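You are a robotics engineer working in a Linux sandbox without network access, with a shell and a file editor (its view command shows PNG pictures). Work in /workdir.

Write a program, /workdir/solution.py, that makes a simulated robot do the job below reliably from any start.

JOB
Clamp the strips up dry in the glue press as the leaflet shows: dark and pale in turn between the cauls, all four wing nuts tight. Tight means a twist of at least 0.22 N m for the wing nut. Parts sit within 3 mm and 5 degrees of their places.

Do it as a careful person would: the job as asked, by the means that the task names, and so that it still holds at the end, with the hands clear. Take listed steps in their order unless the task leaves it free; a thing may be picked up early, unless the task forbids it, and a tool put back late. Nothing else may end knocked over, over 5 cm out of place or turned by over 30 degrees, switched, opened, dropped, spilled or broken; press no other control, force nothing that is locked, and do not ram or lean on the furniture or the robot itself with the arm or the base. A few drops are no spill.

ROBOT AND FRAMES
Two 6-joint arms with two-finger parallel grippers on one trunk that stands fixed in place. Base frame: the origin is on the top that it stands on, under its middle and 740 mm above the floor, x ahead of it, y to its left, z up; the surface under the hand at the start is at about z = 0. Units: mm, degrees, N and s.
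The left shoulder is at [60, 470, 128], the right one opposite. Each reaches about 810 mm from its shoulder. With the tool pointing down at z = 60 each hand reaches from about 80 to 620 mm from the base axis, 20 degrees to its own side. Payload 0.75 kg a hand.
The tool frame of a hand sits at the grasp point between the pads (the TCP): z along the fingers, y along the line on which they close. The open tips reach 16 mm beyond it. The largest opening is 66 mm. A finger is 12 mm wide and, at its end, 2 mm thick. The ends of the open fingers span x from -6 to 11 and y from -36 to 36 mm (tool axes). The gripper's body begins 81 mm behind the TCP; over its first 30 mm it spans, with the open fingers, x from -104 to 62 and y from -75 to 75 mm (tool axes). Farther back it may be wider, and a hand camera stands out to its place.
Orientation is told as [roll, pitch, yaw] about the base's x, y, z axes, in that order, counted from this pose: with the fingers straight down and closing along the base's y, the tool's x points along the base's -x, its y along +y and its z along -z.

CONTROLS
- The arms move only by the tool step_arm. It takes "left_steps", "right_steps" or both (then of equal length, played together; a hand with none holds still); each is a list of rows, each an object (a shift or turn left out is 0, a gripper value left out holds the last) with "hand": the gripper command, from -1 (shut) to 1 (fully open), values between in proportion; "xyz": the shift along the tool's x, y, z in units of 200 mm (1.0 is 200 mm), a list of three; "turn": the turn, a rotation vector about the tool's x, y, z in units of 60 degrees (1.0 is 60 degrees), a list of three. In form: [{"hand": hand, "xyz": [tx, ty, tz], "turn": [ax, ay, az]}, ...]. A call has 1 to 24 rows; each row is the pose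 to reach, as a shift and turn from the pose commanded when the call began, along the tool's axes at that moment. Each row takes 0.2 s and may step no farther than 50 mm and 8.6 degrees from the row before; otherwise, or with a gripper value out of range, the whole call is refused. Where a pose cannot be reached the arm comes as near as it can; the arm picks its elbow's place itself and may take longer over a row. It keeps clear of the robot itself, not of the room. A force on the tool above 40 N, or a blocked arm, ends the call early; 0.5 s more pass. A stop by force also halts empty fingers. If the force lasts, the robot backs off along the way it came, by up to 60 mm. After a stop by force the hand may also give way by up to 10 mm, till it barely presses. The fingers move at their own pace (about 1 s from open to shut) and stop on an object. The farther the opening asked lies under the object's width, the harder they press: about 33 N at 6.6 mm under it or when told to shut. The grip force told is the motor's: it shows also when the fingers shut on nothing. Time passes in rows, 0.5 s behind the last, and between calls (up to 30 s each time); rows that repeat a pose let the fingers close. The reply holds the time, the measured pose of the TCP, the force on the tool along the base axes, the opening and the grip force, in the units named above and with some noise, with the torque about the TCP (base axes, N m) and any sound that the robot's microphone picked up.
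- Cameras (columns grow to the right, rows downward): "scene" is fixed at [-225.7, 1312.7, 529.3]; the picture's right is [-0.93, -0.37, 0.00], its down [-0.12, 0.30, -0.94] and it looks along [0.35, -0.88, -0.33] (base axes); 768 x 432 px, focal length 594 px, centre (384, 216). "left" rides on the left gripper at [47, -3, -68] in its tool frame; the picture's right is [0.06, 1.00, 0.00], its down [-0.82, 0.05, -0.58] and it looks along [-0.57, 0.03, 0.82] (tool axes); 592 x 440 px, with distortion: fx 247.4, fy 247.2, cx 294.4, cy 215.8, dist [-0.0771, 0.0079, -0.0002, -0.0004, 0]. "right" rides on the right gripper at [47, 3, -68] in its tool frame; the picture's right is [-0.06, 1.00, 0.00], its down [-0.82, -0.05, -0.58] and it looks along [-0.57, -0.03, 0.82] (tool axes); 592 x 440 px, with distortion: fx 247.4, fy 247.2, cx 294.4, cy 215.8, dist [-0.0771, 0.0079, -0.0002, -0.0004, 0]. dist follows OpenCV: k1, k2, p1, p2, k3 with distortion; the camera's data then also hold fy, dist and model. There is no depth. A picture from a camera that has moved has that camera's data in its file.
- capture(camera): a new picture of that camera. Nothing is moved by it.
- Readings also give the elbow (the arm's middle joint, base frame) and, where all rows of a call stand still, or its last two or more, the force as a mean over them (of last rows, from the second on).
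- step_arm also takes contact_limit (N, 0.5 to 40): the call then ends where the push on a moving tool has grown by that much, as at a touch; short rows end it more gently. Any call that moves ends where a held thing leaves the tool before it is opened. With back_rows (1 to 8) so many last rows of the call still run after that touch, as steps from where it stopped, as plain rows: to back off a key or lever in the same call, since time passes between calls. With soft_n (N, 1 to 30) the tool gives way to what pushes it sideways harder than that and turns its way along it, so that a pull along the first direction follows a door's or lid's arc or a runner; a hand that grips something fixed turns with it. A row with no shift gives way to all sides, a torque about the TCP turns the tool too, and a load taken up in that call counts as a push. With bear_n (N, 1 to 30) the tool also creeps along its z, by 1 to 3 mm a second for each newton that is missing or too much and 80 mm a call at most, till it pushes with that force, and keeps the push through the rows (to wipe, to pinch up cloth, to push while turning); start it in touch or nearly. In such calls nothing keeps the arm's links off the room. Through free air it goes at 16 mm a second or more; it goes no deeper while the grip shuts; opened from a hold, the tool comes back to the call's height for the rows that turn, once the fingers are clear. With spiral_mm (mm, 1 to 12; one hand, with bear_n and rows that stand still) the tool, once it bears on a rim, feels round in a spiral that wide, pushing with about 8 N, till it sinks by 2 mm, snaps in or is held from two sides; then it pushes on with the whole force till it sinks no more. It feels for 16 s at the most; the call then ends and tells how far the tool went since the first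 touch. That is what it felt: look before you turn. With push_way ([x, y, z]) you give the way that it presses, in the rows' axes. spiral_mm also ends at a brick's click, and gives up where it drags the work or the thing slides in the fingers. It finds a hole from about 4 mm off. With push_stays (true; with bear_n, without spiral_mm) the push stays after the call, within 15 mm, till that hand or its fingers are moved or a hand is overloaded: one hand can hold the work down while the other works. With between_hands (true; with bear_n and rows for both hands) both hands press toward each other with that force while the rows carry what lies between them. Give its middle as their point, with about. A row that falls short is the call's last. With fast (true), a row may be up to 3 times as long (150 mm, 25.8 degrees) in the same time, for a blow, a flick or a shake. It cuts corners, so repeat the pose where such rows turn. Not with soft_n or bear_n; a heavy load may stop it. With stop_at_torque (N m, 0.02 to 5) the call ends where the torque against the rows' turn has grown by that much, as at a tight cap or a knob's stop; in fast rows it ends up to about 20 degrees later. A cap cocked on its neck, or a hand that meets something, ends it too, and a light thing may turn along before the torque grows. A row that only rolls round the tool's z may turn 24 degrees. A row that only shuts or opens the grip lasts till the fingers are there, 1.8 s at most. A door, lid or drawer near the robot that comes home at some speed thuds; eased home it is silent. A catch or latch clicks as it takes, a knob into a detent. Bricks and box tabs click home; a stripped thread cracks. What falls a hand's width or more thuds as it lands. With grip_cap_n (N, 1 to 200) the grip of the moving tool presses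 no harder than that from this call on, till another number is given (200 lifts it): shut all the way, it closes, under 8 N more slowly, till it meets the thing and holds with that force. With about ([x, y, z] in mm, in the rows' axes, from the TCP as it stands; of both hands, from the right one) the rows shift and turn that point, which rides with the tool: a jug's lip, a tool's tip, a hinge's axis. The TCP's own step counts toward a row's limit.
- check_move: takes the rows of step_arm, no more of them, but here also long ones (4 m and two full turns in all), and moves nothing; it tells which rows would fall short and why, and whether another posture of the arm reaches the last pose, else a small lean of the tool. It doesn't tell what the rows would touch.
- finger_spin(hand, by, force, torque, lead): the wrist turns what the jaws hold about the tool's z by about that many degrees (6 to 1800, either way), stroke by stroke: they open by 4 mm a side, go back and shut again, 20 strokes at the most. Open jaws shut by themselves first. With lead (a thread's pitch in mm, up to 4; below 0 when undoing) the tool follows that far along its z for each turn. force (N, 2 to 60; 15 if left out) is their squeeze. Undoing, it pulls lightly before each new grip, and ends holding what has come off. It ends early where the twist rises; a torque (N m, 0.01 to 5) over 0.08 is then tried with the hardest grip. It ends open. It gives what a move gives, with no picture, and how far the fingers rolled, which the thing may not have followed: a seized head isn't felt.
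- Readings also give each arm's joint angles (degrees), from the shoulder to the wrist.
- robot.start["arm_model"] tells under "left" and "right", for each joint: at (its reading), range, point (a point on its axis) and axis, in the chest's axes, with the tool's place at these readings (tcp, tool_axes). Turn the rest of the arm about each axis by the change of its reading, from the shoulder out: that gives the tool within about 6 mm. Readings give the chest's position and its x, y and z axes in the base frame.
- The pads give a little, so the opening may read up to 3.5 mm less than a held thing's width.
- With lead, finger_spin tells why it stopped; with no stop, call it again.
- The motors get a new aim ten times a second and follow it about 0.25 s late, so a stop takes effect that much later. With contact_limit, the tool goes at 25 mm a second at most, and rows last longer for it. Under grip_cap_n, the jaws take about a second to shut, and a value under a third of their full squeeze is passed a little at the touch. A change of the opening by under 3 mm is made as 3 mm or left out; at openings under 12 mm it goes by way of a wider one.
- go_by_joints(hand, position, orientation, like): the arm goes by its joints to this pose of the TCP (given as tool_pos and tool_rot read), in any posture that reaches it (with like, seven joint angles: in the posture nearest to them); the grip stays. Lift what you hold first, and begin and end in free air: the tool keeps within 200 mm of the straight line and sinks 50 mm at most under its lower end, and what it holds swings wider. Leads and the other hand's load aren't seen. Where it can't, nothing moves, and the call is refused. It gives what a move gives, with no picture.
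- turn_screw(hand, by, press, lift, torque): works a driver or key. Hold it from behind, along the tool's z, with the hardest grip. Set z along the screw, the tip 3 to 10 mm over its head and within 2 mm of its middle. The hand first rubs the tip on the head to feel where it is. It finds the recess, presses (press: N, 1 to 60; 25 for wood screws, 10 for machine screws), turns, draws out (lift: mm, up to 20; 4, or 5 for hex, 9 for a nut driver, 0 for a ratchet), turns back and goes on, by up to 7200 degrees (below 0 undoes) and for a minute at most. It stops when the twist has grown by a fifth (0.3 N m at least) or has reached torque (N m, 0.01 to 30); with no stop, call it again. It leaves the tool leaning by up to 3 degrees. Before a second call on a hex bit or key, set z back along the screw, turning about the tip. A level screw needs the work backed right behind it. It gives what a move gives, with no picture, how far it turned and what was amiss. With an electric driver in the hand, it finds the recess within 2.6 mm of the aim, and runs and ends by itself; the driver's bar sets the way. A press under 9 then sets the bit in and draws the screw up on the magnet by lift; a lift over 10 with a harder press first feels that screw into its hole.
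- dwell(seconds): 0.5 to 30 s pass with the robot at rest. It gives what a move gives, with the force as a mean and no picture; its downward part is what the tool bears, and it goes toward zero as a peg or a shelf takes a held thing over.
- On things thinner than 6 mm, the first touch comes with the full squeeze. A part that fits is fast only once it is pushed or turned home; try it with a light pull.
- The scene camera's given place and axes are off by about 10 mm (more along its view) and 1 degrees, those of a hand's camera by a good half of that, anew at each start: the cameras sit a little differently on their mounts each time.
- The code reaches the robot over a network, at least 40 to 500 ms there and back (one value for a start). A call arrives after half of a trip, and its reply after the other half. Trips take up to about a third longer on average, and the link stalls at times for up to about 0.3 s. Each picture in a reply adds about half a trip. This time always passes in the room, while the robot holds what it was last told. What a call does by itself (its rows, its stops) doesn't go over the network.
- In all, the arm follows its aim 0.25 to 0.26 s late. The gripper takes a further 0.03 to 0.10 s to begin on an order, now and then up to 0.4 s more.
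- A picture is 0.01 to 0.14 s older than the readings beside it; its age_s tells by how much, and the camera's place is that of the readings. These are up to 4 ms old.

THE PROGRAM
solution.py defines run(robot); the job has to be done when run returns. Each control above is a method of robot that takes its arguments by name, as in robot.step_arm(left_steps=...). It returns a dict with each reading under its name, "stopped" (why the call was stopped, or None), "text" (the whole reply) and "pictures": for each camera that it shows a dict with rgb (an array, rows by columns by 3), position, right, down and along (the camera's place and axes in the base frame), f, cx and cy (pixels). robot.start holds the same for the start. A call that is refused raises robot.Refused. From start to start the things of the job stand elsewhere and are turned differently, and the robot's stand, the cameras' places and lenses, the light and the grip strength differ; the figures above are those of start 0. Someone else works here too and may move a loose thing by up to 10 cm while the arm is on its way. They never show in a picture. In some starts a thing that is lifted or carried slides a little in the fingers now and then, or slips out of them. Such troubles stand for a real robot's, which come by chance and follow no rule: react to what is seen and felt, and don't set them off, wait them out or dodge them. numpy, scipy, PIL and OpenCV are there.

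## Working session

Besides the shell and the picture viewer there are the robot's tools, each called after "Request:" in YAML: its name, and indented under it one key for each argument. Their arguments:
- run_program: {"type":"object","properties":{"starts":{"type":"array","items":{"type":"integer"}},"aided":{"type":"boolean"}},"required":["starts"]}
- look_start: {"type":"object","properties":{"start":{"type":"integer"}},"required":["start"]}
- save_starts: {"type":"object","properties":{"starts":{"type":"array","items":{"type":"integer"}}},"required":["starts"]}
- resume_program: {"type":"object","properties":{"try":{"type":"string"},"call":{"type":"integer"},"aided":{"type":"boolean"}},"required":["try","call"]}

Start 0 reads:
t: 0.0
left_tool_pos: [302.7, 183.1, 273.8]
left_tool_rot: [0.9, 0.8, -0.2]
left_wrist_force: [0.4, -0.9, -0.3]
left_ft_torque: [-0.02, 0.01, -0.02]
left_width: 66.0
left_grasp_force: 0.1
left_joint angles: [49.8, 4.7, 0.0, 75.4, 0.1, 101.0, 49.6]
left_elbow: [114.0, 406.1, 422.0]
right_tool_pos: [323.1, -142.8, 273.0]
right_tool_rot: [-0.9, 0.8, 0.5]
right_wrist_force: [-0.1, 0.5, -1.0]
right_ft_torque: [-0.02, 0.0, 0.01]
right_width: 66.0
right_grasp_force: 0.0
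right_joint angles: [51.2, 14.3, 0.0, 62.5, 0.1, 104.4, 50.7]
right_elbow: [141.9, -367.0, 404.0]
chest position: [-0.2, -0.1, 128.0]
chest axes: [[1.0, -0.0002, 0.0], [0.0002, 1.0, 0.0], [0.0, 0.0, 1.0]]
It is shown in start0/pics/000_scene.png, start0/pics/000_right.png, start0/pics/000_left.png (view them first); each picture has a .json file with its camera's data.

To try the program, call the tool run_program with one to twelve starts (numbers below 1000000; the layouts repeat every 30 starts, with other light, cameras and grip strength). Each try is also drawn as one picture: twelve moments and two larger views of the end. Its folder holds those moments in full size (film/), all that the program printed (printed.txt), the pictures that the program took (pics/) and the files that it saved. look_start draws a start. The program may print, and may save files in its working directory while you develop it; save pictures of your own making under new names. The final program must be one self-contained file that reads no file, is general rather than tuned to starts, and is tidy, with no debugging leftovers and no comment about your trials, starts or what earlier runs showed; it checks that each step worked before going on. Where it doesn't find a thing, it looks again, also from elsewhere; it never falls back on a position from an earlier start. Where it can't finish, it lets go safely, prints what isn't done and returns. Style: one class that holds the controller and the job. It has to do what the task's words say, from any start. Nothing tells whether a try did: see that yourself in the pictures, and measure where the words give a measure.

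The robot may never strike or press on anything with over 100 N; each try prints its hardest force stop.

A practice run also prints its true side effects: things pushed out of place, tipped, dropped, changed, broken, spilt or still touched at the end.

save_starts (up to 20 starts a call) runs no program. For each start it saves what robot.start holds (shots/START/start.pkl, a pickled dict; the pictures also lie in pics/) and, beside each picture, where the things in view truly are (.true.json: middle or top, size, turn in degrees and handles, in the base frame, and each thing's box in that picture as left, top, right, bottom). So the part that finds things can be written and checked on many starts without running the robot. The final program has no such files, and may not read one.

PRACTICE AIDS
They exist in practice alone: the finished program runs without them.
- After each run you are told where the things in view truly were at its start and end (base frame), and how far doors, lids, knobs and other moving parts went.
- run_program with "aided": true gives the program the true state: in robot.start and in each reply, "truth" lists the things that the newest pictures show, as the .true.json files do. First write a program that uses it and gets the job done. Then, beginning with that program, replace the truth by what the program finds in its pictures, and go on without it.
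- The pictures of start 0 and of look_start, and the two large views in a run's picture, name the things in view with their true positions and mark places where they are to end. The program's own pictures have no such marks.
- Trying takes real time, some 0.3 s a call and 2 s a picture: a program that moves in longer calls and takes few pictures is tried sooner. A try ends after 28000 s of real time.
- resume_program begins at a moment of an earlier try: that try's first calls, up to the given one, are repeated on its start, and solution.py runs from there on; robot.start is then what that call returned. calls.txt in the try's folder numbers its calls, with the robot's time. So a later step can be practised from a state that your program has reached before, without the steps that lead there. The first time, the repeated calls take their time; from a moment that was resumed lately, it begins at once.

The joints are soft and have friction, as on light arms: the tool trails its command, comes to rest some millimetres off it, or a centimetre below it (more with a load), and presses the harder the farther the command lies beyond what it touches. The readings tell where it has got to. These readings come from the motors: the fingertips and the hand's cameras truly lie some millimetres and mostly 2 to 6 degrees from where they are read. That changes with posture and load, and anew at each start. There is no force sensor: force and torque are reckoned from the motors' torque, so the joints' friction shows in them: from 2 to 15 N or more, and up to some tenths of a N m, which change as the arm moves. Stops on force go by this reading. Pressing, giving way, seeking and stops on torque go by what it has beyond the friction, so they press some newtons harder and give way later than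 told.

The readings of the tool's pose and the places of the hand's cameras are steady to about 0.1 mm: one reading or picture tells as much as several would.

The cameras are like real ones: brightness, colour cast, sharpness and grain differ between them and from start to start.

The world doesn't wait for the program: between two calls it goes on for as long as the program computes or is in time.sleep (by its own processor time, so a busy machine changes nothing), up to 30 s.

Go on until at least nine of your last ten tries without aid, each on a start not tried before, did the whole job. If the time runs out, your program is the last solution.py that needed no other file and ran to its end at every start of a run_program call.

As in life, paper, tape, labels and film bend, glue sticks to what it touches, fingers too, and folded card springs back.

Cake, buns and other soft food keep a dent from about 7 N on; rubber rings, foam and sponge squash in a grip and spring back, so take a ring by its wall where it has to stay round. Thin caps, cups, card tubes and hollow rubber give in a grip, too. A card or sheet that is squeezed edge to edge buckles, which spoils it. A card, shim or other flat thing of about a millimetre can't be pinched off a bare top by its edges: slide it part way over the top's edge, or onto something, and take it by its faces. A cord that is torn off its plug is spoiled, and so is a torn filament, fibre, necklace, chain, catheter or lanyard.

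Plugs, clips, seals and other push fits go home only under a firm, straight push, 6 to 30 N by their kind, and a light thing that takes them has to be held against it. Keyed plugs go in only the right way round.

```bash
cd /workdir; ls -laR . | head -50; cat start0/pics/*.json; nproc; free -g; python3 -c "import cv2, numpy, scipy; print(cv2.__version__, numpy.__version__, scipy.__version__)"
```

```text
.:
total 16
drwxr-xr-x  4 agent agent 4096 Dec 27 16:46 .
drwxr-xr-x 22 root  root  4096 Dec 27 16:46 ..
drwxr-xr-x  2 agent agent 4096 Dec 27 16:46 pics
drwxr-xr-x  3 agent agent 4096 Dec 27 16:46 start0

./pics:
total 8
drwxr-xr-x 2 agent agent 4096 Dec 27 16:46 .
drwxr-xr-x 4 agent agent 4096 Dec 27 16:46 ..

./start0:
total 12
drwxr-xr-x 3 agent agent 4096 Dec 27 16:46 .
drwxr-xr-x 4 agent agent 4096 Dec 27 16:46 ..
drwxr-xr-x 2 agent agent 4096 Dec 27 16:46 pics

./start0/pics:
total 1208
drwxr-xr-x 2 agent agent   4096 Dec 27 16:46 .
drwxr-xr-x 3 agent agent   4096 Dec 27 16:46 ..
-rw-r--r-- 1 agent agent    275 Jan  1  1970 000_left.json
-rw-r--r-- 1 agent agent 355841 Jan  1  1970 000_left.png
-rw-r--r-- 1 agent agent    278 Jan  1  1970 000_right.json
-rw-r--r-- 1 agent agent 385268 Jan  1  1970 000_right.png
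-rw-r--r-- 1 agent agent    197 Jan  1  1970 000_scene.json
-rw-r--r-- 1 agent agent 469892 Jan  1  1970 000_scene.png
{"position": [256.4, 179.6, 342.6], "right": [-0.0567, 0.9982, 0.0162], "down": [0.8245, 0.0376, 0.5645], "along": [0.5629, 0.0454, -0.8252], "f": 247.4, "cx": 294.4, "cy": 215.8, "fy": 247.2, "dist": [-0.0771, 0.0079, -0.0002, -0.0004, 0], "model": "radial", "age_s": 0.031}{"position": [276.3, -139.2, 341.8], "right": [0.0521, 0.9985, -0.0161], "down": [0.8243, -0.0338, 0.5651], "along": [0.5638, -0.0427, -0.8248], "f": 247.4, "cx": 294.4, "cy": 215.8, "fy": 247.2, "dist": [-0.0771, 0.0079, -0.0002, -0.0004, 0], "model": "radial", "age_s": 0.044}{"position": [-225.7, 1312.7, 529.3], "right": [-0.9294, -0.3692, 0.0], "down": [-0.1211, 0.3048, -0.9447], "along": [0.3488, -0.8779, -0.328], "f": 593.5, "cx": 384.0, "cy": 216.0, "age_s": 0.087}2
               total        used        free      shared  buff/cache   available
Mem:               3           0           3           0           0           3
Swap:              0           0           0
4.12.0 2.3.5 1.16.1
```

View /workdir/start0/pics/000_scene.png

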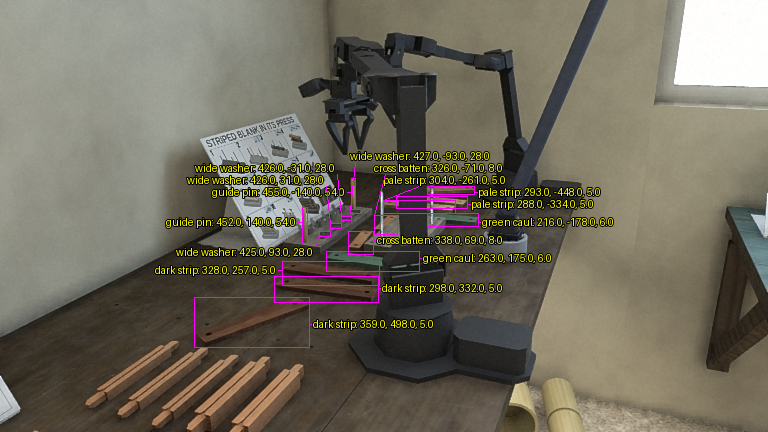

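View /workdir/start0/pics/000_right.png

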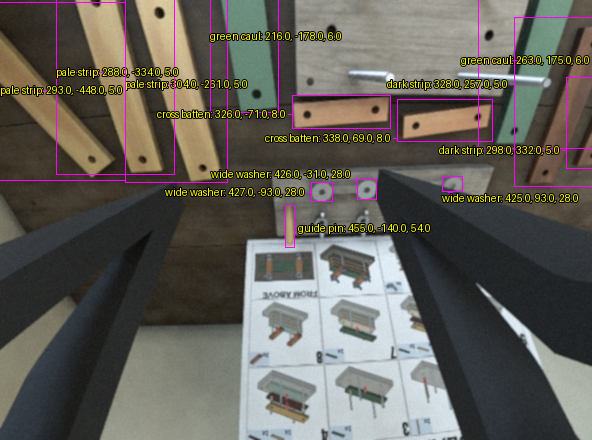

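View /workdir/start0/pics/000_left.png

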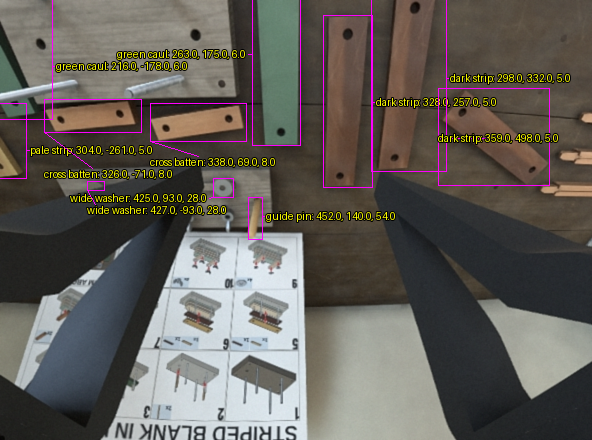

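Request:
save_starts:
  starts: [0,1,2,3,4,5,6,7,8,9,10,11,12,13,14,15,16,17,18,19]

```text
shots/0: start.pkl, pics/000_scene.true.json, pics/000_right.true.json, pics/000_left.true.json
shots/1: start.pkl, pics/000_scene.true.json, pics/000_right.true.json, pics/000_left.true.json
shots/2: start.pkl, pics/000_scene.true.json, pics/000_right.true.json, pics/000_left.true.json
shots/3: start.pkl, pics/000_scene.true.json, pics/000_right.true.json, pics/000_left.true.json
shots/4: start.pkl, pics/000_scene.true.json, pics/000_right.true.json, pics/000_left.true.json
shots/5: start.pkl, pics/000_scene.true.json, pics/000_right.true.json, pics/000_left.true.json
shots/6: start.pkl, pics/000_scene.true.json, pics/000_right.true.json, pics/000_left.true.json
shots/7: start.pkl, pics/000_scene.true.json, pics/000_right.true.json, pics/000_left.true.json
shots/8: start.pkl, pics/000_scene.true.json, pics/000_right.true.json, pics/000_left.true.json
shots/9: start.pkl, pics/000_scene.true.json, pics/000_right.true.json, pics/000_left.true.json
shots/10: start.pkl, pics/000_scene.true.json, pics/000_right.true.json, pics/000_left.true.json
shots/11: start.pkl, pics/000_scene.true.json, pics/000_right.true.json, pics/000_left.true.json
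shots/12: start.pkl, pics/000_scene.true.json, pics/000_right.true.json, pics/000_left.true.json
shots/13: start.pkl, pics/000_scene.true.json, pics/000_right.true.json, pics/000_left.true.json
shots/14: start.pkl, pics/000_scene.true.json, pics/000_right.true.json, pics/000_left.true.json
shots/15: start.pkl, pics/000_scene.true.json, pics/000_right.true.json, pics/000_left.true.json
shots/16: start.pkl, pics/000_scene.true.json, pics/000_right.true.json, pics/000_left.true.json
shots/17: start.pkl, pics/000_scene.true.json, pics/000_right.true.json, pics/000_left.true.json
shots/18: start.pkl, pics/000_scene.true.json, pics/000_right.true.json, pics/000_left.true.json
shots/19: start.pkl, pics/000_scene.true.json, pics/000_right.true.json, pics/000_left.true.json
```

Request:
look_start:
  start: 1

```text
t: 0.0
left_tool_pos: [274.9, 89.1, 272.3]
left_tool_rot: [1.1, 0.6, -0.3]
left_wrist_force: [-0.7, -0.1, -0.1]
left_ft_torque: [0.02, -0.02, -0.01]
left_width: 66.0
left_grasp_force: 0.0
left_joint angles: [60.6, 18.7, 0.0, 56.1, 0.0, 106.5, 60.2]
left_elbow: [134.9, 337.0, 392.9]
right_tool_pos: [318.0, -153.5, 273.4]
right_tool_rot: [-0.8, 0.8, 0.4]
right_wrist_force: [-0.4, -0.4, -0.2]
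right_ft_torque: [0.01, 0.0, 0.0]
right_width: 66.0
right_grasp_force: 0.1
right_joint angles: [50.8, 11.7, 0.0, 66.1, 0.1, 103.4, 50.4]
right_elbow: [134.8, -378.2, 409.9]
chest position: [-0.1, -0.0, 128.1]
chest axes: [[1.0, 0.0, 0.0], [0.0, 1.0, 0.0], [0.0, 0.0, 1.0]]
pictures: runs/002_start1/pics/000_scene.png, runs/002_start1/pics/000_right.png, runs/002_start1/pics/000_left.png
```

```bash
cd /workdir; ls shots/0 shots/0/pics; for c in scene left right; do echo $c; python3 -c "
import json
d=json.load(open('shots/0/pics/000_$c.true.json'))
for t in (d if isinstance(d,list) else d.items()): print(t)
"; done; python3 -c "
import pickle
d=pickle.load(open('shots/0/start.pkl','rb'))
for k,v in d.items():
    if k!='pictures': print(k, v)
print({k:{a:(b.shape if a=='rgb' else b) for a,b in v.items()} for k,v in d['pictures'].items()})
"
```

```text
shots/0:
pics
start.pkl

shots/0/pics:
000_left.json
000_left.png
000_left.true.json
000_right.json
000_right.png
000_right.true.json
000_scene.json
000_scene.png
000_scene.true.json
scene
('time_s', 0.0)
('things', [{'name': 'green caul', 'centre': [263.0, 175.0, 6.0], 'size': [210.0, 44.0, 12.0], 'yaw': 1.0, 'tilt': 0, 'foot_top_z': [0.0, 12.0], 'box': [326, 251, 419, 271]}, {'name': 'dark strip', 'centre': [328.0, 257.0, 5.0], 'size': [210.0, 44.0, 10.0], 'yaw': 3.0, 'tilt': 0, 'foot_top_z': [0.0, 10.0], 'box': [282, 261, 379, 285]}, {'name': 'pale strip', 'centre': [304.0, -261.0, 5.0], 'size': [210.0, 44.0, 10.0], 'yaw': 4.0, 'tilt': 0, 'foot_top_z': [0.0, 10.0], 'box': [383, 200, 455, 213]}, {'name': 'dark strip', 'centre': [298.0, 332.0, 5.0], 'size': [210.0, 44.0, 10.0], 'yaw': 5.0, 'tilt': 0, 'foot_top_z': [0.0, 10.0], 'box': [274, 276, 378, 302]}, {'name': 'pale strip', 'centre': [288.0, -334.0, 5.0], 'size': [210.0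, 44.0, 10.0], 'yaw': 0.0, 'tilt': 0, 'foot_top_z': [0.0, 10.0], 'box': [396, 196, 467, 208]}, {'name': 'dark strip', 'centre': [359.0, 498.0, 5.0], 'size': [210.0, 44.0, 10.0], 'yaw': -117.0, 'tilt': 0, 'foot_top_z': [0.0, 10.0], 'box': [194, 297, 309, 347]}, {'name': 'pale strip', 'centre': [293.0, -448.0, 5.0], 'size': [210.0, 44.0, 10.0], 'yaw': -152.0, 'tilt': 0, 'foot_top_z': [0.0, 10.0], 'box': [427, 186, 474, 194]}, {'name': 'green caul', 'centre': [216.0, -178.0, 6.0], 'size': [210.0, 44.0, 12.0], 'yaw': 4.0, 'tilt': 0, 'foot_top_z': [0.0, 12.0], 'box': [427, 213, 478, 226]}, {'name': 'cross batten', 'centre': [338.0, 69.0, 8.0], 'size': [116.0, 28.0, 16.0], 'yaw': -83.0, 'tilt': 0, 'foot_top_z': [0.0, 16.0], 'box': [348, 231, 373, 254]}, {'name': 'cross batten', 'centre': [326.0, -71.0, 8.0], 'size': [116.0, 28.0, 16.0], 'yaw': -87.0, 'tilt': 0, 'foot_top_z': [0.0, 16.0], 'box': [374, 215, 397, 234]}, {'name': 'guide pin', 'centre': [452.0, 140.0, 54.0], 'size': [10.0, 10.0, 102.0], 'yaw': -89.0, 'tilt': 0, 'foot_top_z': [3.0, 105.0], 'box': [302, 207, 307, 243]}, {'name': 'guide pin', 'centre': [455.0, -140.0, 54.0], 'size': [10.0, 10.0, 102.0], 'yaw': -89.0, 'tilt': 0, 'foot_top_z': [3.0, 105.0], 'box': [351, 178, 355, 209]}, {'name': 'wide washer', 'centre': [425.0, 93.0, 28.0], 'size': [28.0, 28.0, 3.0], 'yaw': -89.0, 'tilt': 0, 'foot_top_z': [26.0, 29.0], 'box': [319, 231, 330, 236]}, {'name': 'wide washer', 'centre': [426.0, 31.0, 28.0], 'size': [28.0, 28.0, 3.0], 'yaw': -89.0, 'tilt': 0, 'foot_top_z': [26.0, 29.0], 'box': [330, 223, 341, 228]}, {'name': 'wide washer', 'centre': [426.0, -31.0, 28.0], 'size': [28.0, 28.0, 3.0], 'yaw': -89.0, 'tilt': 0, 'foot_top_z': [26.0, 29.0], 'box': [341, 216, 351, 220]}, {'name': 'wide washer', 'centre': [427.0, -93.0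, 28.0], 'size': [28.0, 28.0, 3.0], 'yaw': -89.0, 'tilt': 0, 'foot_top_z': [26.0, 29.0], 'box': [350, 209, 361, 213]}])
left
('time_s', 0.0)
('things', [{'name': 'green caul', 'centre': [263.0, 175.0, 6.0], 'size': [210.0, 44.0, 12.0], 'yaw': 1.0, 'tilt': 0, 'foot_top_z': [0.0, 12.0], 'box': [252, -36, 300, 145]}, {'name': 'dark strip', 'centre': [328.0, 257.0, 5.0], 'size': [210.0, 44.0, 10.0], 'yaw': 3.0, 'tilt': 0, 'foot_top_z': [0.0, 10.0], 'box': [323, 15, 372, 187]}, {'name': 'pale strip', 'centre': [304.0, -261.0, 5.0], 'size': [210.0, 44.0, 10.0], 'yaw': 4.0, 'tilt': 0, 'foot_top_z': [0.0, 10.0], 'box': [-23, 103, 26, 178]}, {'name': 'dark strip', 'centre': [298.0, 332.0, 5.0], 'size': [210.0, 44.0, 10.0], 'yaw': 5.0, 'tilt': 0, 'foot_top_z': [0.0, 10.0], 'box': [371, -15, 446, 171]}, {'name': 'pale strip', 'centre': [288.0, -334.0, 5.0], 'size': [210.0, 44.0, 10.0], 'yaw': 0.0, 'tilt': 0, 'foot_top_z': [0.0, 10.0]}, {'name': 'dark strip', 'centre': [359.0, 498.0, 5.0], 'size': [210.0, 44.0, 10.0], 'yaw': -117.0, 'tilt': 0, 'foot_top_z': [0.0, 10.0], 'box': [438, 88, 549, 185]}, {'name': 'pale strip', 'centre': [293.0, -448.0, 5.0], 'size': [210.0, 44.0, 10.0], 'yaw': -152.0, 'tilt': 0, 'foot_top_z': [0.0, 10.0]}, {'name': 'green caul', 'centre': [216.0, -178.0, 6.0], 'size': [210.0, 44.0, 12.0], 'yaw': 4.0, 'tilt': 0, 'foot_top_z': [0.0, 12.0], 'box': [-21, -1, 52, 119]}, {'name': 'cross batten', 'centre': [338.0, 69.0, 8.0], 'size': [116.0, 28.0, 16.0], 'yaw': -83.0, 'tilt': 0, 'foot_top_z': [0.0, 16.0], 'box': [150, 103, 246, 141]}, {'name': 'cross batten', 'centre': [326.0, -71.0, 8.0], 'size': [116.0, 28.0, 16.0], 'yaw': -87.0, 'tilt': 0, 'foot_top_z': [0.0, 16.0], 'box': [44, 99, 141, 132]}, {'name': 'guide pin', 'centre': [452.0, 140.0, 54.0], 'size': [10.0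, 10.0, 102.0], 'yaw': -89.0, 'tilt': 0, 'foot_top_z': [3.0, 105.0], 'box': [248, 197, 262, 239]}, {'name': 'guide pin', 'centre': [455.0, -140.0, 54.0], 'size': [10.0, 10.0, 102.0], 'yaw': -89.0, 'tilt': 0, 'foot_top_z': [3.0, 105.0]}, {'name': 'wide washer', 'centre': [425.0, 93.0, 28.0], 'size': [28.0, 28.0, 3.0], 'yaw': -89.0, 'tilt': 0, 'foot_top_z': [26.0, 29.0], 'box': [213, 178, 233, 197]}, {'name': 'wide washer', 'centre': [426.0, 31.0, 28.0], 'size': [28.0, 28.0, 3.0], 'yaw': -89.0, 'tilt': 0, 'foot_top_z': [26.0, 29.0]}, {'name': 'wide washer', 'centre': [426.0, -31.0, 28.0], 'size': [28.0, 28.0, 3.0], 'yaw': -89.0, 'tilt': 0, 'foot_top_z': [26.0, 29.0]}, {'name': 'wide washer', 'centre': [427.0, -93.0, 28.0], 'size': [28.0, 28.0, 3.0], 'yaw': -89.0, 'tilt': 0, 'foot_top_z': [26.0, 29.0], 'box': [87, 181, 104, 190]}])
right
('time_s', 0.0)
('things', [{'name': 'green caul', 'centre': [263.0, 175.0, 6.0], 'size': [210.0, 44.0, 12.0], 'yaw': 1.0, 'tilt': 0, 'foot_top_z': [0.0, 12.0], 'box': [478, -25, 592, 148]}, {'name': 'dark strip', 'centre': [328.0, 257.0, 5.0], 'size': [210.0, 44.0, 10.0], 'yaw': 3.0, 'tilt': 0, 'foot_top_z': [0.0, 10.0], 'box': [514, 17, 611, 186]}, {'name': 'pale strip', 'centre': [304.0, -261.0, 5.0], 'size': [210.0, 44.0, 10.0], 'yaw': 4.0, 'tilt': 0, 'foot_top_z': [0.0, 10.0], 'box': [125, -12, 227, 182]}, {'name': 'dark strip', 'centre': [298.0, 332.0, 5.0], 'size': [210.0, 44.0, 10.0], 'yaw': 5.0, 'tilt': 0, 'foot_top_z': [0.0, 10.0], 'box': [566, 77, 611, 168]}, {'name': 'pale strip', 'centre': [288.0, -334.0, 5.0], 'size': [210.0, 44.0, 10.0], 'yaw': 0.0, 'tilt': 0, 'foot_top_z': [0.0, 10.0], 'box': [56, -26, 174, 174]}, {'name': 'dark strip', 'centre': [359.0, 498.0, 5.0], 'size': [210.0, 44.0, 10.0], 'yaw': -117.0, 'tilt': 0, 'foot_top_z':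 [0.0, 10.0]}, {'name': 'pale strip', 'centre': [293.0, -448.0, 5.0], 'size': [210.0, 44.0, 10.0], 'yaw': -152.0, 'tilt': 0, 'foot_top_z': [0.0, 10.0], 'box': [-23, 2, 125, 180]}, {'name': 'green caul', 'centre': [216.0, -178.0, 6.0], 'size': [210.0, 44.0, 12.0], 'yaw': 4.0, 'tilt': 0, 'foot_top_z': [0.0, 12.0], 'box': [210, -35, 278, 112]}, {'name': 'cross batten', 'centre': [338.0, 69.0, 8.0], 'size': [116.0, 28.0, 16.0], 'yaw': -83.0, 'tilt': 0, 'foot_top_z': [0.0, 16.0], 'box': [397, 99, 492, 141]}, {'name': 'cross batten', 'centre': [326.0, -71.0, 8.0], 'size': [116.0, 28.0, 16.0], 'yaw': -87.0, 'tilt': 0, 'foot_top_z': [0.0, 16.0], 'box': [292, 95, 390, 128]}, {'name': 'guide pin', 'centre': [452.0, 140.0, 54.0], 'size': [10.0, 10.0, 102.0], 'yaw': -89.0, 'tilt': 0, 'foot_top_z': [3.0, 105.0]}, {'name': 'guide pin', 'centre': [455.0, -140.0, 54.0], 'size': [10.0, 10.0, 102.0], 'yaw': -89.0, 'tilt': 0, 'foot_top_z': [3.0, 105.0], 'box': [285, 205, 294, 247]}, {'name': 'wide washer', 'centre': [425.0, 93.0, 28.0], 'size': [28.0, 28.0, 3.0], 'yaw': -89.0, 'tilt': 0, 'foot_top_z': [26.0, 29.0], 'box': [442, 176, 462, 191]}, {'name': 'wide washer', 'centre': [426.0, 31.0, 28.0], 'size': [28.0, 28.0, 3.0], 'yaw': -89.0, 'tilt': 0, 'foot_top_z': [26.0, 29.0]}, {'name': 'wide washer', 'centre': [426.0, -31.0, 28.0], 'size': [28.0, 28.0, 3.0], 'yaw': -89.0, 'tilt': 0, 'foot_top_z': [26.0, 29.0], 'box': [357, 179, 376, 199]}, {'name': 'wide washer', 'centre': [427.0, -93.0, 28.0], 'size': [28.0, 28.0, 3.0], 'yaw': -89.0, 'tilt': 0, 'foot_top_z': [26.0, 29.0], 'box': [311, 182, 332, 201]}])
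stopped None
text t: 0.0
left_tool_pos: [302.7, 183.1, 273.8]
left_tool_rot: [0.9, 0.8, -0.2]
left_wrist_force: [0.4, -0.9, -0.3]
left_ft_torque: [-0.02, 0.01, -0.02]
left_width: 66.0
left_grasp_force: 0.1
left_joint angles: [49.8, 4.7, 0.0, 75.4, 0.1, 101.0, 49.6]
left_elbow: [114.0, 406.1, 422.0]
right_tool_pos: [323.1, -142.8, 273.0]
right_tool_rot: [-0.9, 0.8, 0.5]
right_wrist_force: [-0.1, 0.5, -1.0]
right_ft_torque: [-0.02, 0.0, 0.01]
right_width: 66.0
right_grasp_force: 0.0
right_joint angles: [51.2, 14.3, 0.0, 62.5, 0.1, 104.4, 50.7]
right_elbow: [141.9, -367.0, 404.0]
chest position: [-0.2, -0.1, 128.0]
chest axes: [[1.0, -0.0002, 0.0], [0.0002, 1.0, 0.0], [0.0, 0.0, 1.0]]
t 0.0
left_tool_pos [302.7, 183.1, 273.8]
left_tool_rot [0.9, 0.8, -0.2]
left_wrist_force [0.4, -0.9, -0.3]
left_ft_torque [-0.02, 0.01, -0.02]
left_width 66.0
left_grasp_force 0.1
left_joint angles [49.8, 4.7, 0.0, 75.4, 0.1, 101.0, 49.6]
left_elbow [114.0, 406.1, 422.0]
right_tool_pos [323.1, -142.8, 273.0]
right_tool_rot [-0.9, 0.8, 0.5]
right_wrist_force [-0.1, 0.5, -1.0]
right_ft_torque [-0.02, 0.0, 0.01]
right_width 66.0
right_grasp_force 0.0
right_joint angles [51.2, 14.3, 0.0, 62.5, 0.1, 104.4, 50.7]
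right_elbow [141.9, -367.0, 404.0]
chest position [-0.2, -0.1, 128.0]
chest axes [[1.0, -0.0002, 0.0], [0.0002, 1.0, 0.0], [0.0, 0.0, 1.0]]
arm_model {'left': {'at': [49.75, 4.74, 0.0, 75.45, 0.05, 101.03, 49.57], 'range': [[-175.0, 175.0], [-104.0, 70.0], [0.0, 0.0], [2.0, 178.0], [-175.0, 175.0], [-105.0, 126.0], [-175.0, 175.0]], 'point': [[60.0, 470.0, -48.0], [60.0, 470.0, 0.0], [60.0, 470.0, 0.0], [114.4, 405.8, 294.1], [241.7, 255.3, 328.2], [305.4, 180.1, 345.2], [303.9, 181.8, 240.5]], 'axis': [[0.0, 0.0, -1.0], [0.7632, 0.6461, 0.0], [0.0, 0.0, 0.0], [0.7632, 0.6461, 0.0], [-0.6367, 0.7521, -0.1704], [0.7634, 0.646, -0.0009], [0.0145, -0.0157, 0.9998]], 'slides': [False, False, False, False, False, False, False], 'tcp': [302.6, 183.3, 145.5], 'tool_axes': [[-0.9999, 0.0024, 0.0138], [0.0026, 0.9999, 0.0156], [-0.0137, 0.0157, -0.9998]]}, 'right': {'at': [51.21, 14.3, 0.0, 62.48, 0.07, 104.41, 50.71], 'range': [[-175.0, 175.0], [-104.0, 70.0], [0.0, 0.0], [2.0, 178.0], [-175.0, 175.0], [-105.0, 126.0], [-175.0, 175.0]], 'point': [[60.0, -470.0, -48.0], [60.0, -470.0, 0.0], [60.0, -470.0, 0.0], [142.6, -367.3, 276.0], [264.5, -215.5, 321.8], [325.5, -139.7, 344.7], [324.1, -141.3, 240.0]], 'axis': [[0.0, 0.0, 1.0], [-0.7794, 0.6265, 0.0], [0.0, 0.0, 0.0], [-0.7794, 0.6265, 0.0], [0.6099, 0.7587, 0.2288], [-0.7796, 0.6263, 0.0012], [-0.0139, -0.0154, -0.9998]], 'slides': [False, False, False, False, False, False, False], 'tcp': [322.8, -142.7, 145.0], 'tool_axes': [[-0.9999, -0.0081, 0.0132], [-0.0083, 0.9998, -0.0153], [-0.0131, -0.0154, -0.9998]]}}
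{'scene': {'position': array([-225.7, 1312.7,  529.3]), 'right': array([-0.9294, -0.3692,  0.    ]), 'down': array([-0.1211,  0.3048, -0.9447]), 'along': array([ 0.3488, -0.8779, -0.328 ]), 'f': 593.5, 'cx': 384.0, 'cy': 216.0, 'age_s': 0.087, 'rgb': (432, 768, 3)}, 'right': {'position': array([ 276.3, -139.2,  341.8]), 'right': array([ 0.0521,  0.9985, -0.0161]), 'down': array([ 0.8243, -0.0338,  0.5651]), 'along': array([ 0.5638, -0.0427, -0.8248]), 'f': 247.4, 'cx': 294.4, 'cy': 215.8, 'fy': 247.2, 'dist': array([-0.0771,  0.0079, -0.0002, -0.0004,  0.    ]), 'model': 'radial', 'age_s': 0.044, 'rgb': (440, 592, 3)}, 'left': {'position': array([256.4, 179.6, 342.6]), 'right': array([-0.0567,  0.9982,  0.0162]), 'down': array([0.8245, 0.0376, 0.5645]), 'along': array([ 0.5629,  0.0454, -0.8252]), 'f': 247.4, 'cx': 294.4, 'cy': 215.8, 'fy': 247.2, 'dist': array([-0.0771,  0.0079, -0.0002, -0.0004,  0.    ]), 'model': 'radial', 'age_s': 0.031, 'rgb': (440, 592, 3)}}
```

View /workdir/runs/002_start1/pics/000_scene.png

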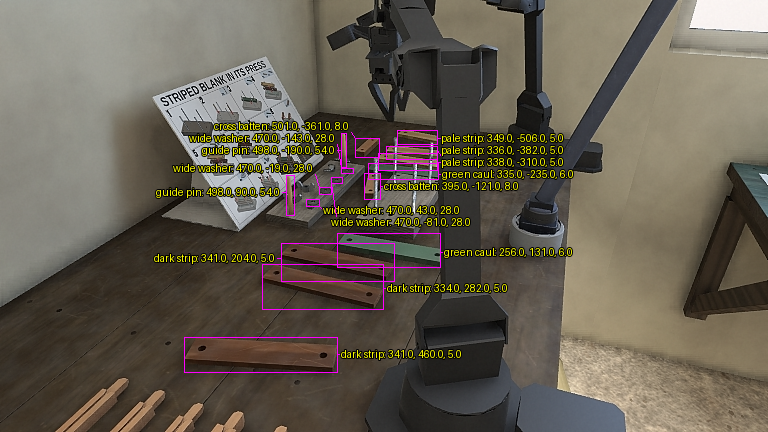

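```bash
cd /workdir; mkdir -p v; python3 -c "
import pickle,cv2,numpy as np
for s in (0,1):
    d=pickle.load(open(f'shots/{s}/start.pkl','rb'))
    for c in ('scene','left','right'):
        im=d['pictures'][c]['rgb'][:,:,::-1]
        if c!='scene': im=im[::-1,::-1]
        cv2.imwrite(f'v/s{s}_{c}.png',cv2.resize(im,None,fx=2,fy=2,interpolation=cv2.INTER_CUBIC))
"
python3 - <<'E'
import json,glob
for s in range(20):
    th={}
    for c in ('scene','left','right'):
        for t in json.load(open(f'/workdir/shots/{s}/pics/000_{c}.true.json'))['things']:
            th[(t['name'],tuple(t['centre']))]=t
    print(s, ' | '.join(f"{k[0].split()[0][:2]}{k[0].split()[1][:2]} {k[1][0]:.0f},{k[1][1]:.0f},{t['yaw']:.0f}" for k,t in sorted(th.items())))
print({(t['name'],tuple(t['size']),tuple(t['foot_top_z'])) for s in range(20) for c in ('scene','left','right') for t in json.load(open(f'/workdir/shots/{s}/pics/000_{c}.true.json'))['things']})
E
```

```text
0 crba 326,-71,-87 | crba 338,69,-83 | dast 298,332,5 | dast 328,257,3 | dast 359,498,-117 | grca 216,-178,4 | grca 263,175,1 | gupi 452,140,-89 | gupi 455,-140,-89 | past 288,-334,0 | past 293,-448,-152 | past 304,-261,4 | wiwa 425,93,-89 | wiwa 426,-31,-89 | wiwa 426,31,-89 | wiwa 427,-93,-89
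1 crba 395,-121,106 | crba 501,-361,90 | dast 334,282,0 | dast 341,204,1 | dast 341,460,16 | grca 256,131,3 | grca 335,-235,5 | gupi 498,-190,-90 | gupi 498,90,-90 | past 336,-382,6 | past 338,-310,0 | past 349,-506,-9 | wiwa 470,-143,-90 | wiwa 470,-81,-90 | wiwa 470,-19,-90 | wiwa 470,43,-90
2 crba 393,-41,-90 | crba 400,-180,-89 | dast 341,151,1 | dast 350,323,6 | dast 354,227,0 | grca 316,-286,4 | grca 331,76,-3 | gupi 499,-4,-89 | gupi 502,-284,-89 | past 302,-604,-12 | past 370,-466,13 | past 379,-356,0 | wiwa 472,-113,-89 | wiwa 472,-51,-89 | wiwa 473,-175,-89 | wiwa 474,-237,-89
3 crba 379,-88,-98 | crba 392,71,-73 | dast 272,341,-173 | dast 301,524,173 | dast 331,254,1 | grca 307,190,-2 | grca 331,-194,-1 | gupi 498,-140,-90 | gupi 498,140,-90 | past 338,-260,0 | past 384,-321,178 | past 540,-426,-21 | wiwa 470,-93,-90 | wiwa 470,-31,-90 | wiwa 470,31,-90 | wiwa 470,93,-90
4 crba 358,-99,-97 | crba 364,82,-87 | dast 217,328,-7 | dast 288,253,-1 | dast 312,431,-2 | grca 205,-158,-10 | grca 321,190,0 | gupi 455,130,-89 | gupi 458,-149,-89 | past 174,-326,-8 | past 274,-484,89 | past 294,-244,1 | wiwa 427,83,-89 | wiwa 428,21,-89 | wiwa 429,-103,-89 | wiwa 429,-41,-89
5 crba 397,-60,-107 | crba 510,208,-122 | dast 263,290,-5 | dast 329,207,-2 | dast 455,440,-44 | grca 315,-225,2 | grca 323,122,-7 | gupi 498,-190,-90 | gupi 498,90,-90 | past 327,-525,-8 | past 414,-306,-9 | past 419,-412,6 | wiwa 470,-143,-90 | wiwa 470,-81,-90 | wiwa 470,-19,-90 | wiwa 470,43,-90
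6 crba 389,-65,-72 | crba 407,74,-83 | dast 269,263,6 | dast 338,334,0 | dast 383,498,-28 | grca 281,189,-1 | grca 298,-194,-3 | gupi 500,128,-89 | gupi 506,-152,-89 | past 314,-464,135 | past 318,-271,-2 | past 338,-334,0 | wiwa 473,81,-89 | wiwa 475,19,-89 | wiwa 476,-43,-89 | wiwa 477,-105,-89
7 crba 298,-118,-84 | crba 301,25,-97 | dast 230,273,0 | dast 338,206,-1 | dast 338,421,66 | grca 205,-229,5 | grca 224,125,-1 | gupi 398,-190,-90 | gupi 398,90,-90 | past 272,-389,0 | past 284,-476,1 | past 322,-315,5 | wiwa 370,-143,-90 | wiwa 370,-81,-90 | wiwa 370,-19,-90 | wiwa 370,43,-90
8 crba 357,-2,-98 | crba 454,312,-57 | dast 158,345,15 | dast 238,252,0 | dast 367,506,157 | grca 210,-180,7 | grca 258,168,-7 | gupi 448,-140,-90 | gupi 448,140,-90 | past 252,-266,-3 | past 288,-334,0 | past 325,-451,31 | wiwa 420,-93,-90 | wiwa 420,-31,-90 | wiwa 420,31,-90 | wiwa 420,93,-90
9 crba 469,-348,-100 | crba 499,295,-178 | dast 289,251,2 | dast 315,334,-3 | dast 382,446,-26 | grca 267,155,5 | grca 358,-189,-4 | gupi 452,164,-89 | gupi 454,-116,-89 | past 286,-264,-5 | past 297,-474,-34 | past 301,-349,1 | wiwa 424,116,-89 | wiwa 425,-8,-89 | wiwa 425,54,-89 | wiwa 426,-70,-89
10 crba 506,-251,-84 | crba 546,287,84 | dast 296,365,-2 | dast 316,480,-20 | dast 341,271,1 | grca 303,-180,9 | grca 332,183,-12 | gupi 499,140,-88 | gupi 509,-139,-88 | past 334,-343,9 | past 338,-260,0 | past 505,-461,-176 | wiwa 473,92,-88 | wiwa 475,30,-88 | wiwa 477,-32,-88 | wiwa 479,-94,-88
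11 crba 337,-60,-90 | crba 483,-429,-128 | dast 247,358,-6 | dast 361,165,177 | dast 393,255,-10 | grca 235,-258,-8 | grca 325,89,1 | gupi 448,-240,-90 | gupi 448,40,-90 | past 263,-349,10 | past 288,-434,0 | past 314,-579,-23 | wiwa 420,-193,-90 | wiwa 420,-131,-90 | wiwa 420,-69,-90 | wiwa 420,-7,-90
12 crba 396,-100,-99 | crba 504,-323,-111 | dast 280,312,2 | dast 343,169,-3 | dast 363,245,2 | grca 210,-277,2 | grca 260,57,13 | gupi 503,60,-89 | gupi 506,-220,-89 | past 308,-354,7 | past 343,-481,-4 | past 375,-596,-164 | wiwa 475,13,-89 | wiwa 476,-49,-89 | wiwa 477,-111,-89 | wiwa 478,-173,-89
13 crba 331,12,-86 | crba 338,-146,-109 | dast 182,267,8 | dast 244,158,2 | dast 424,313,-174 | grca 169,89,0 | grca 264,-287,-2 | gupi 448,-240,-90 | gupi 448,40,-90 | past 263,-576,162 | past 280,-357,4 | past 363,-464,10 | wiwa 420,-193,-90 | wiwa 420,-131,-90 | wiwa 420,-69,-90 | wiwa 420,-7,-90
14 crba 348,62,-92 | crba 353,-74,-90 | dast 211,251,-2 | dast 308,327,0 | dast 321,445,-30 | grca 253,-197,1 | grca 322,186,0 | gupi 449,109,-90 | gupi 451,-171,-90 | past 288,-260,0 | past 308,-328,0 | past 323,-461,136 | wiwa 421,62,-90 | wiwa 422,-62,-90 | wiwa 422,0,-90 | wiwa 423,-124,-90
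15 crba 341,15,-81 | crba 344,-128,-88 | dast 276,207,5 | dast 296,294,-1 | dast 367,391,8 | grca 285,-225,1 | grca 288,136,0 | gupi 448,-190,-90 | gupi 448,90,-90 | past 318,-409,3 | past 324,-319,-1 | past 365,-486,0 | wiwa 420,-143,-90 | wiwa 420,-81,-90 | wiwa 420,-19,-90 | wiwa 420,43,-90
16 crba 383,-138,-95 | crba 390,23,-89 | dast 327,288,0 | dast 332,408,-15 | dast 350,217,-1 | grca 307,127,-2 | grca 338,-236,0 | gupi 501,96,-89 | gupi 506,-184,-89 | past 291,-377,-5 | past 366,-307,-1 | past 397,-474,4 | wiwa 474,48,-89 | wiwa 475,-14,-89 | wiwa 476,-76,-89 | wiwa 477,-138,-89
17 crba 412,-123,-95 | crba 413,13,-87 | dast 301,287,-2 | dast 312,357,-177 | dast 372,214,4 | grca 295,-225,1 | grca 330,130,4 | gupi 498,-190,-90 | gupi 498,90,-90 | past 260,-378,-6 | past 285,-465,0 | past 382,-301,-3 | wiwa 470,-143,-90 | wiwa 470,-81,-90 | wiwa 470,-19,-90 | wiwa 470,43,-90
18 crba 347,-135,-100 | crba 350,63,-104 | dast 286,263,6 | dast 288,334,0 | dast 342,482,-63 | grca 201,-177,-1 | grca 267,173,2 | gupi 448,-140,-90 | gupi 448,140,-90 | past 227,-252,4 | past 296,-445,5 | past 317,-338,4 | wiwa 420,-93,-90 | wiwa 420,-31,-90 | wiwa 420,31,-90 | wiwa 420,93,-90
19 crba 355,-70,-96 | crba 358,100,-101 | dast 158,293,28 | dast 393,258,4 | dast 453,378,-2 | grca 171,168,1 | grca 283,-182,-7 | gupi 448,-140,-90 | gupi 448,140,-90 | past 273,-268,2 | past 304,-480,171 | past 367,-346,-8 | wiwa 420,-93,-90 | wiwa 420,-31,-90 | wiwa 420,31,-90 | wiwa 420,93,-90
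{('wide washer', (28.0, 28.0, 3.0), (26.0, 29.0)), ('dark strip', (210.0, 44.0, 10.0), (0.0, 10.0)), ('cross batten', (116.0, 28.0, 16.0), (0.0, 16.0)), ('pale strip', (210.0, 44.0, 10.0), (0.0, 10.0)), ('guide pin', (10.0, 10.0, 102.0), (3.0, 105.0)), ('green caul', (210.0, 44.0, 12.0), (0.0, 12.0))}
```

View /workdir/v/s1_scene.png

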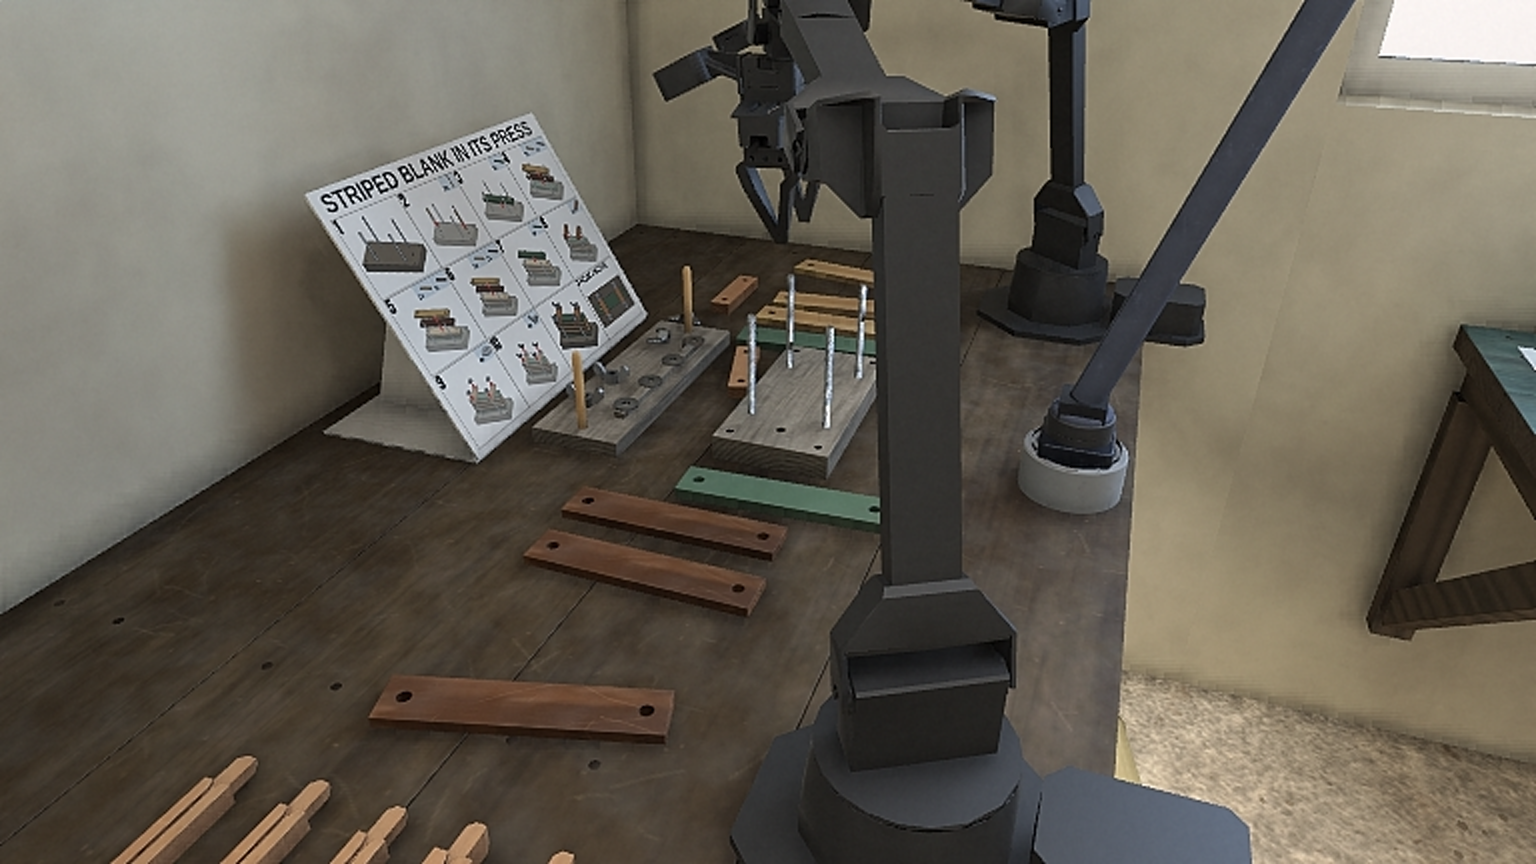

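View /workdir/v/s1_left.png

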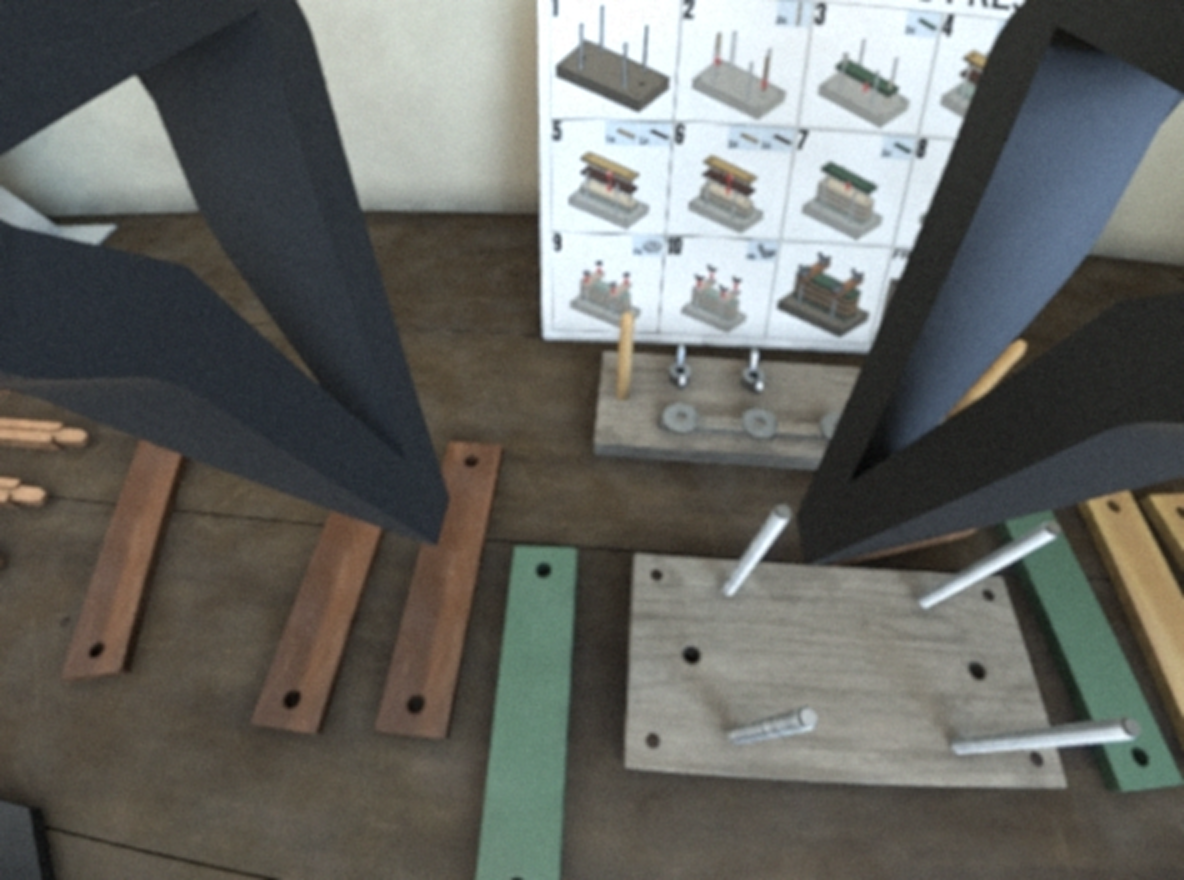

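```bash
cd /workdir; cat > solution.py <<'E'
import numpy as np, pickle, time, os
from scipy.spatial.transform import Rotation as Rot
R0=np.diag([-1.,1,-1])
def rpy2R(r): return Rot.from_euler('xyz',r,degrees=True).as_matrix()@R0
class C:
    def __init__(s,robot):
        s.r=robot; s.last=robot.start; s.log=[]
        s.cmd={h:(np.array(s.last[h+'_tool_pos']),rpy2R(s.last[h+'_tool_rot'])) for h in('left','right')}
    def go(s,h,p,rpy,hand=None,hold=2):
        p=np.array(p,float);R=rpy2R(rpy)
        p0,Ra=s.cmd[h]
        d=Ra.T@(p-p0); w=Rot.from_matrix(Ra.T@R).as_rotvec(degrees=True)
        n=int(max(1,np.ceil(max(np.linalg.norm(d)/35,np.linalg.norm(w)/8))))
        rows=[dict(xyz=list(d*min(1,i/n)/200),turn=list(w*min(1,i/n)/60)) for i in range(1,min(24,n+hold)+1)]
        if hand is not None:
            for r in rows:r['hand']=hand
        t=time.time()
        s.last=s.r.step_arm(**{h+'_steps':rows}); s.cmd[h]=(p,R)
        print('GO',h,p,rpy,time.time()-t,list(s.last['pictures']));print(s.last['text'])
        s.log.append(s.last)
    def cap(s,c):
        t=time.time()
        r=s.r.capture(camera=c); print('CAP',c,time.time()-t,r['text'],list(r)); s.log.append(r)
def run(robot):
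    print(os.getcwd(), [a for a in dir(robot) if a[0]!='_'])
    c=C(robot)
    print(robot.start.get('truth'))
    c.go('right',[300,-300,250],[0,0,0])
    c.go('left',[400,0,230],[0,-15,0]); c.cap('left')
    c.go('left',[450,50,200],[0,-20,0]); c.cap('left')
    c.go('left',[450,-50,200],[0,-20,0]); c.cap('left')
    c.go('left',[420,-50,130],[0,-10,0]); c.cap('left')
    c.go('left',[420,50,130],[0,-10,0]); c.cap('left')
    c.go('left',[400,60,70],[0,0,0]); c.cap('left')
    c.go('left',[400,60,200],[0,0,0])
    c.go('left',[200,0,200],[0,15,0]); c.cap('left')
    c.go('left',[200,0,200],[0,15,0],hand=-1,hold=8); c.cap('left')
    pickle.dump(c.log,open('log.pkl','wb'))
E
```

```text
(no output)
```

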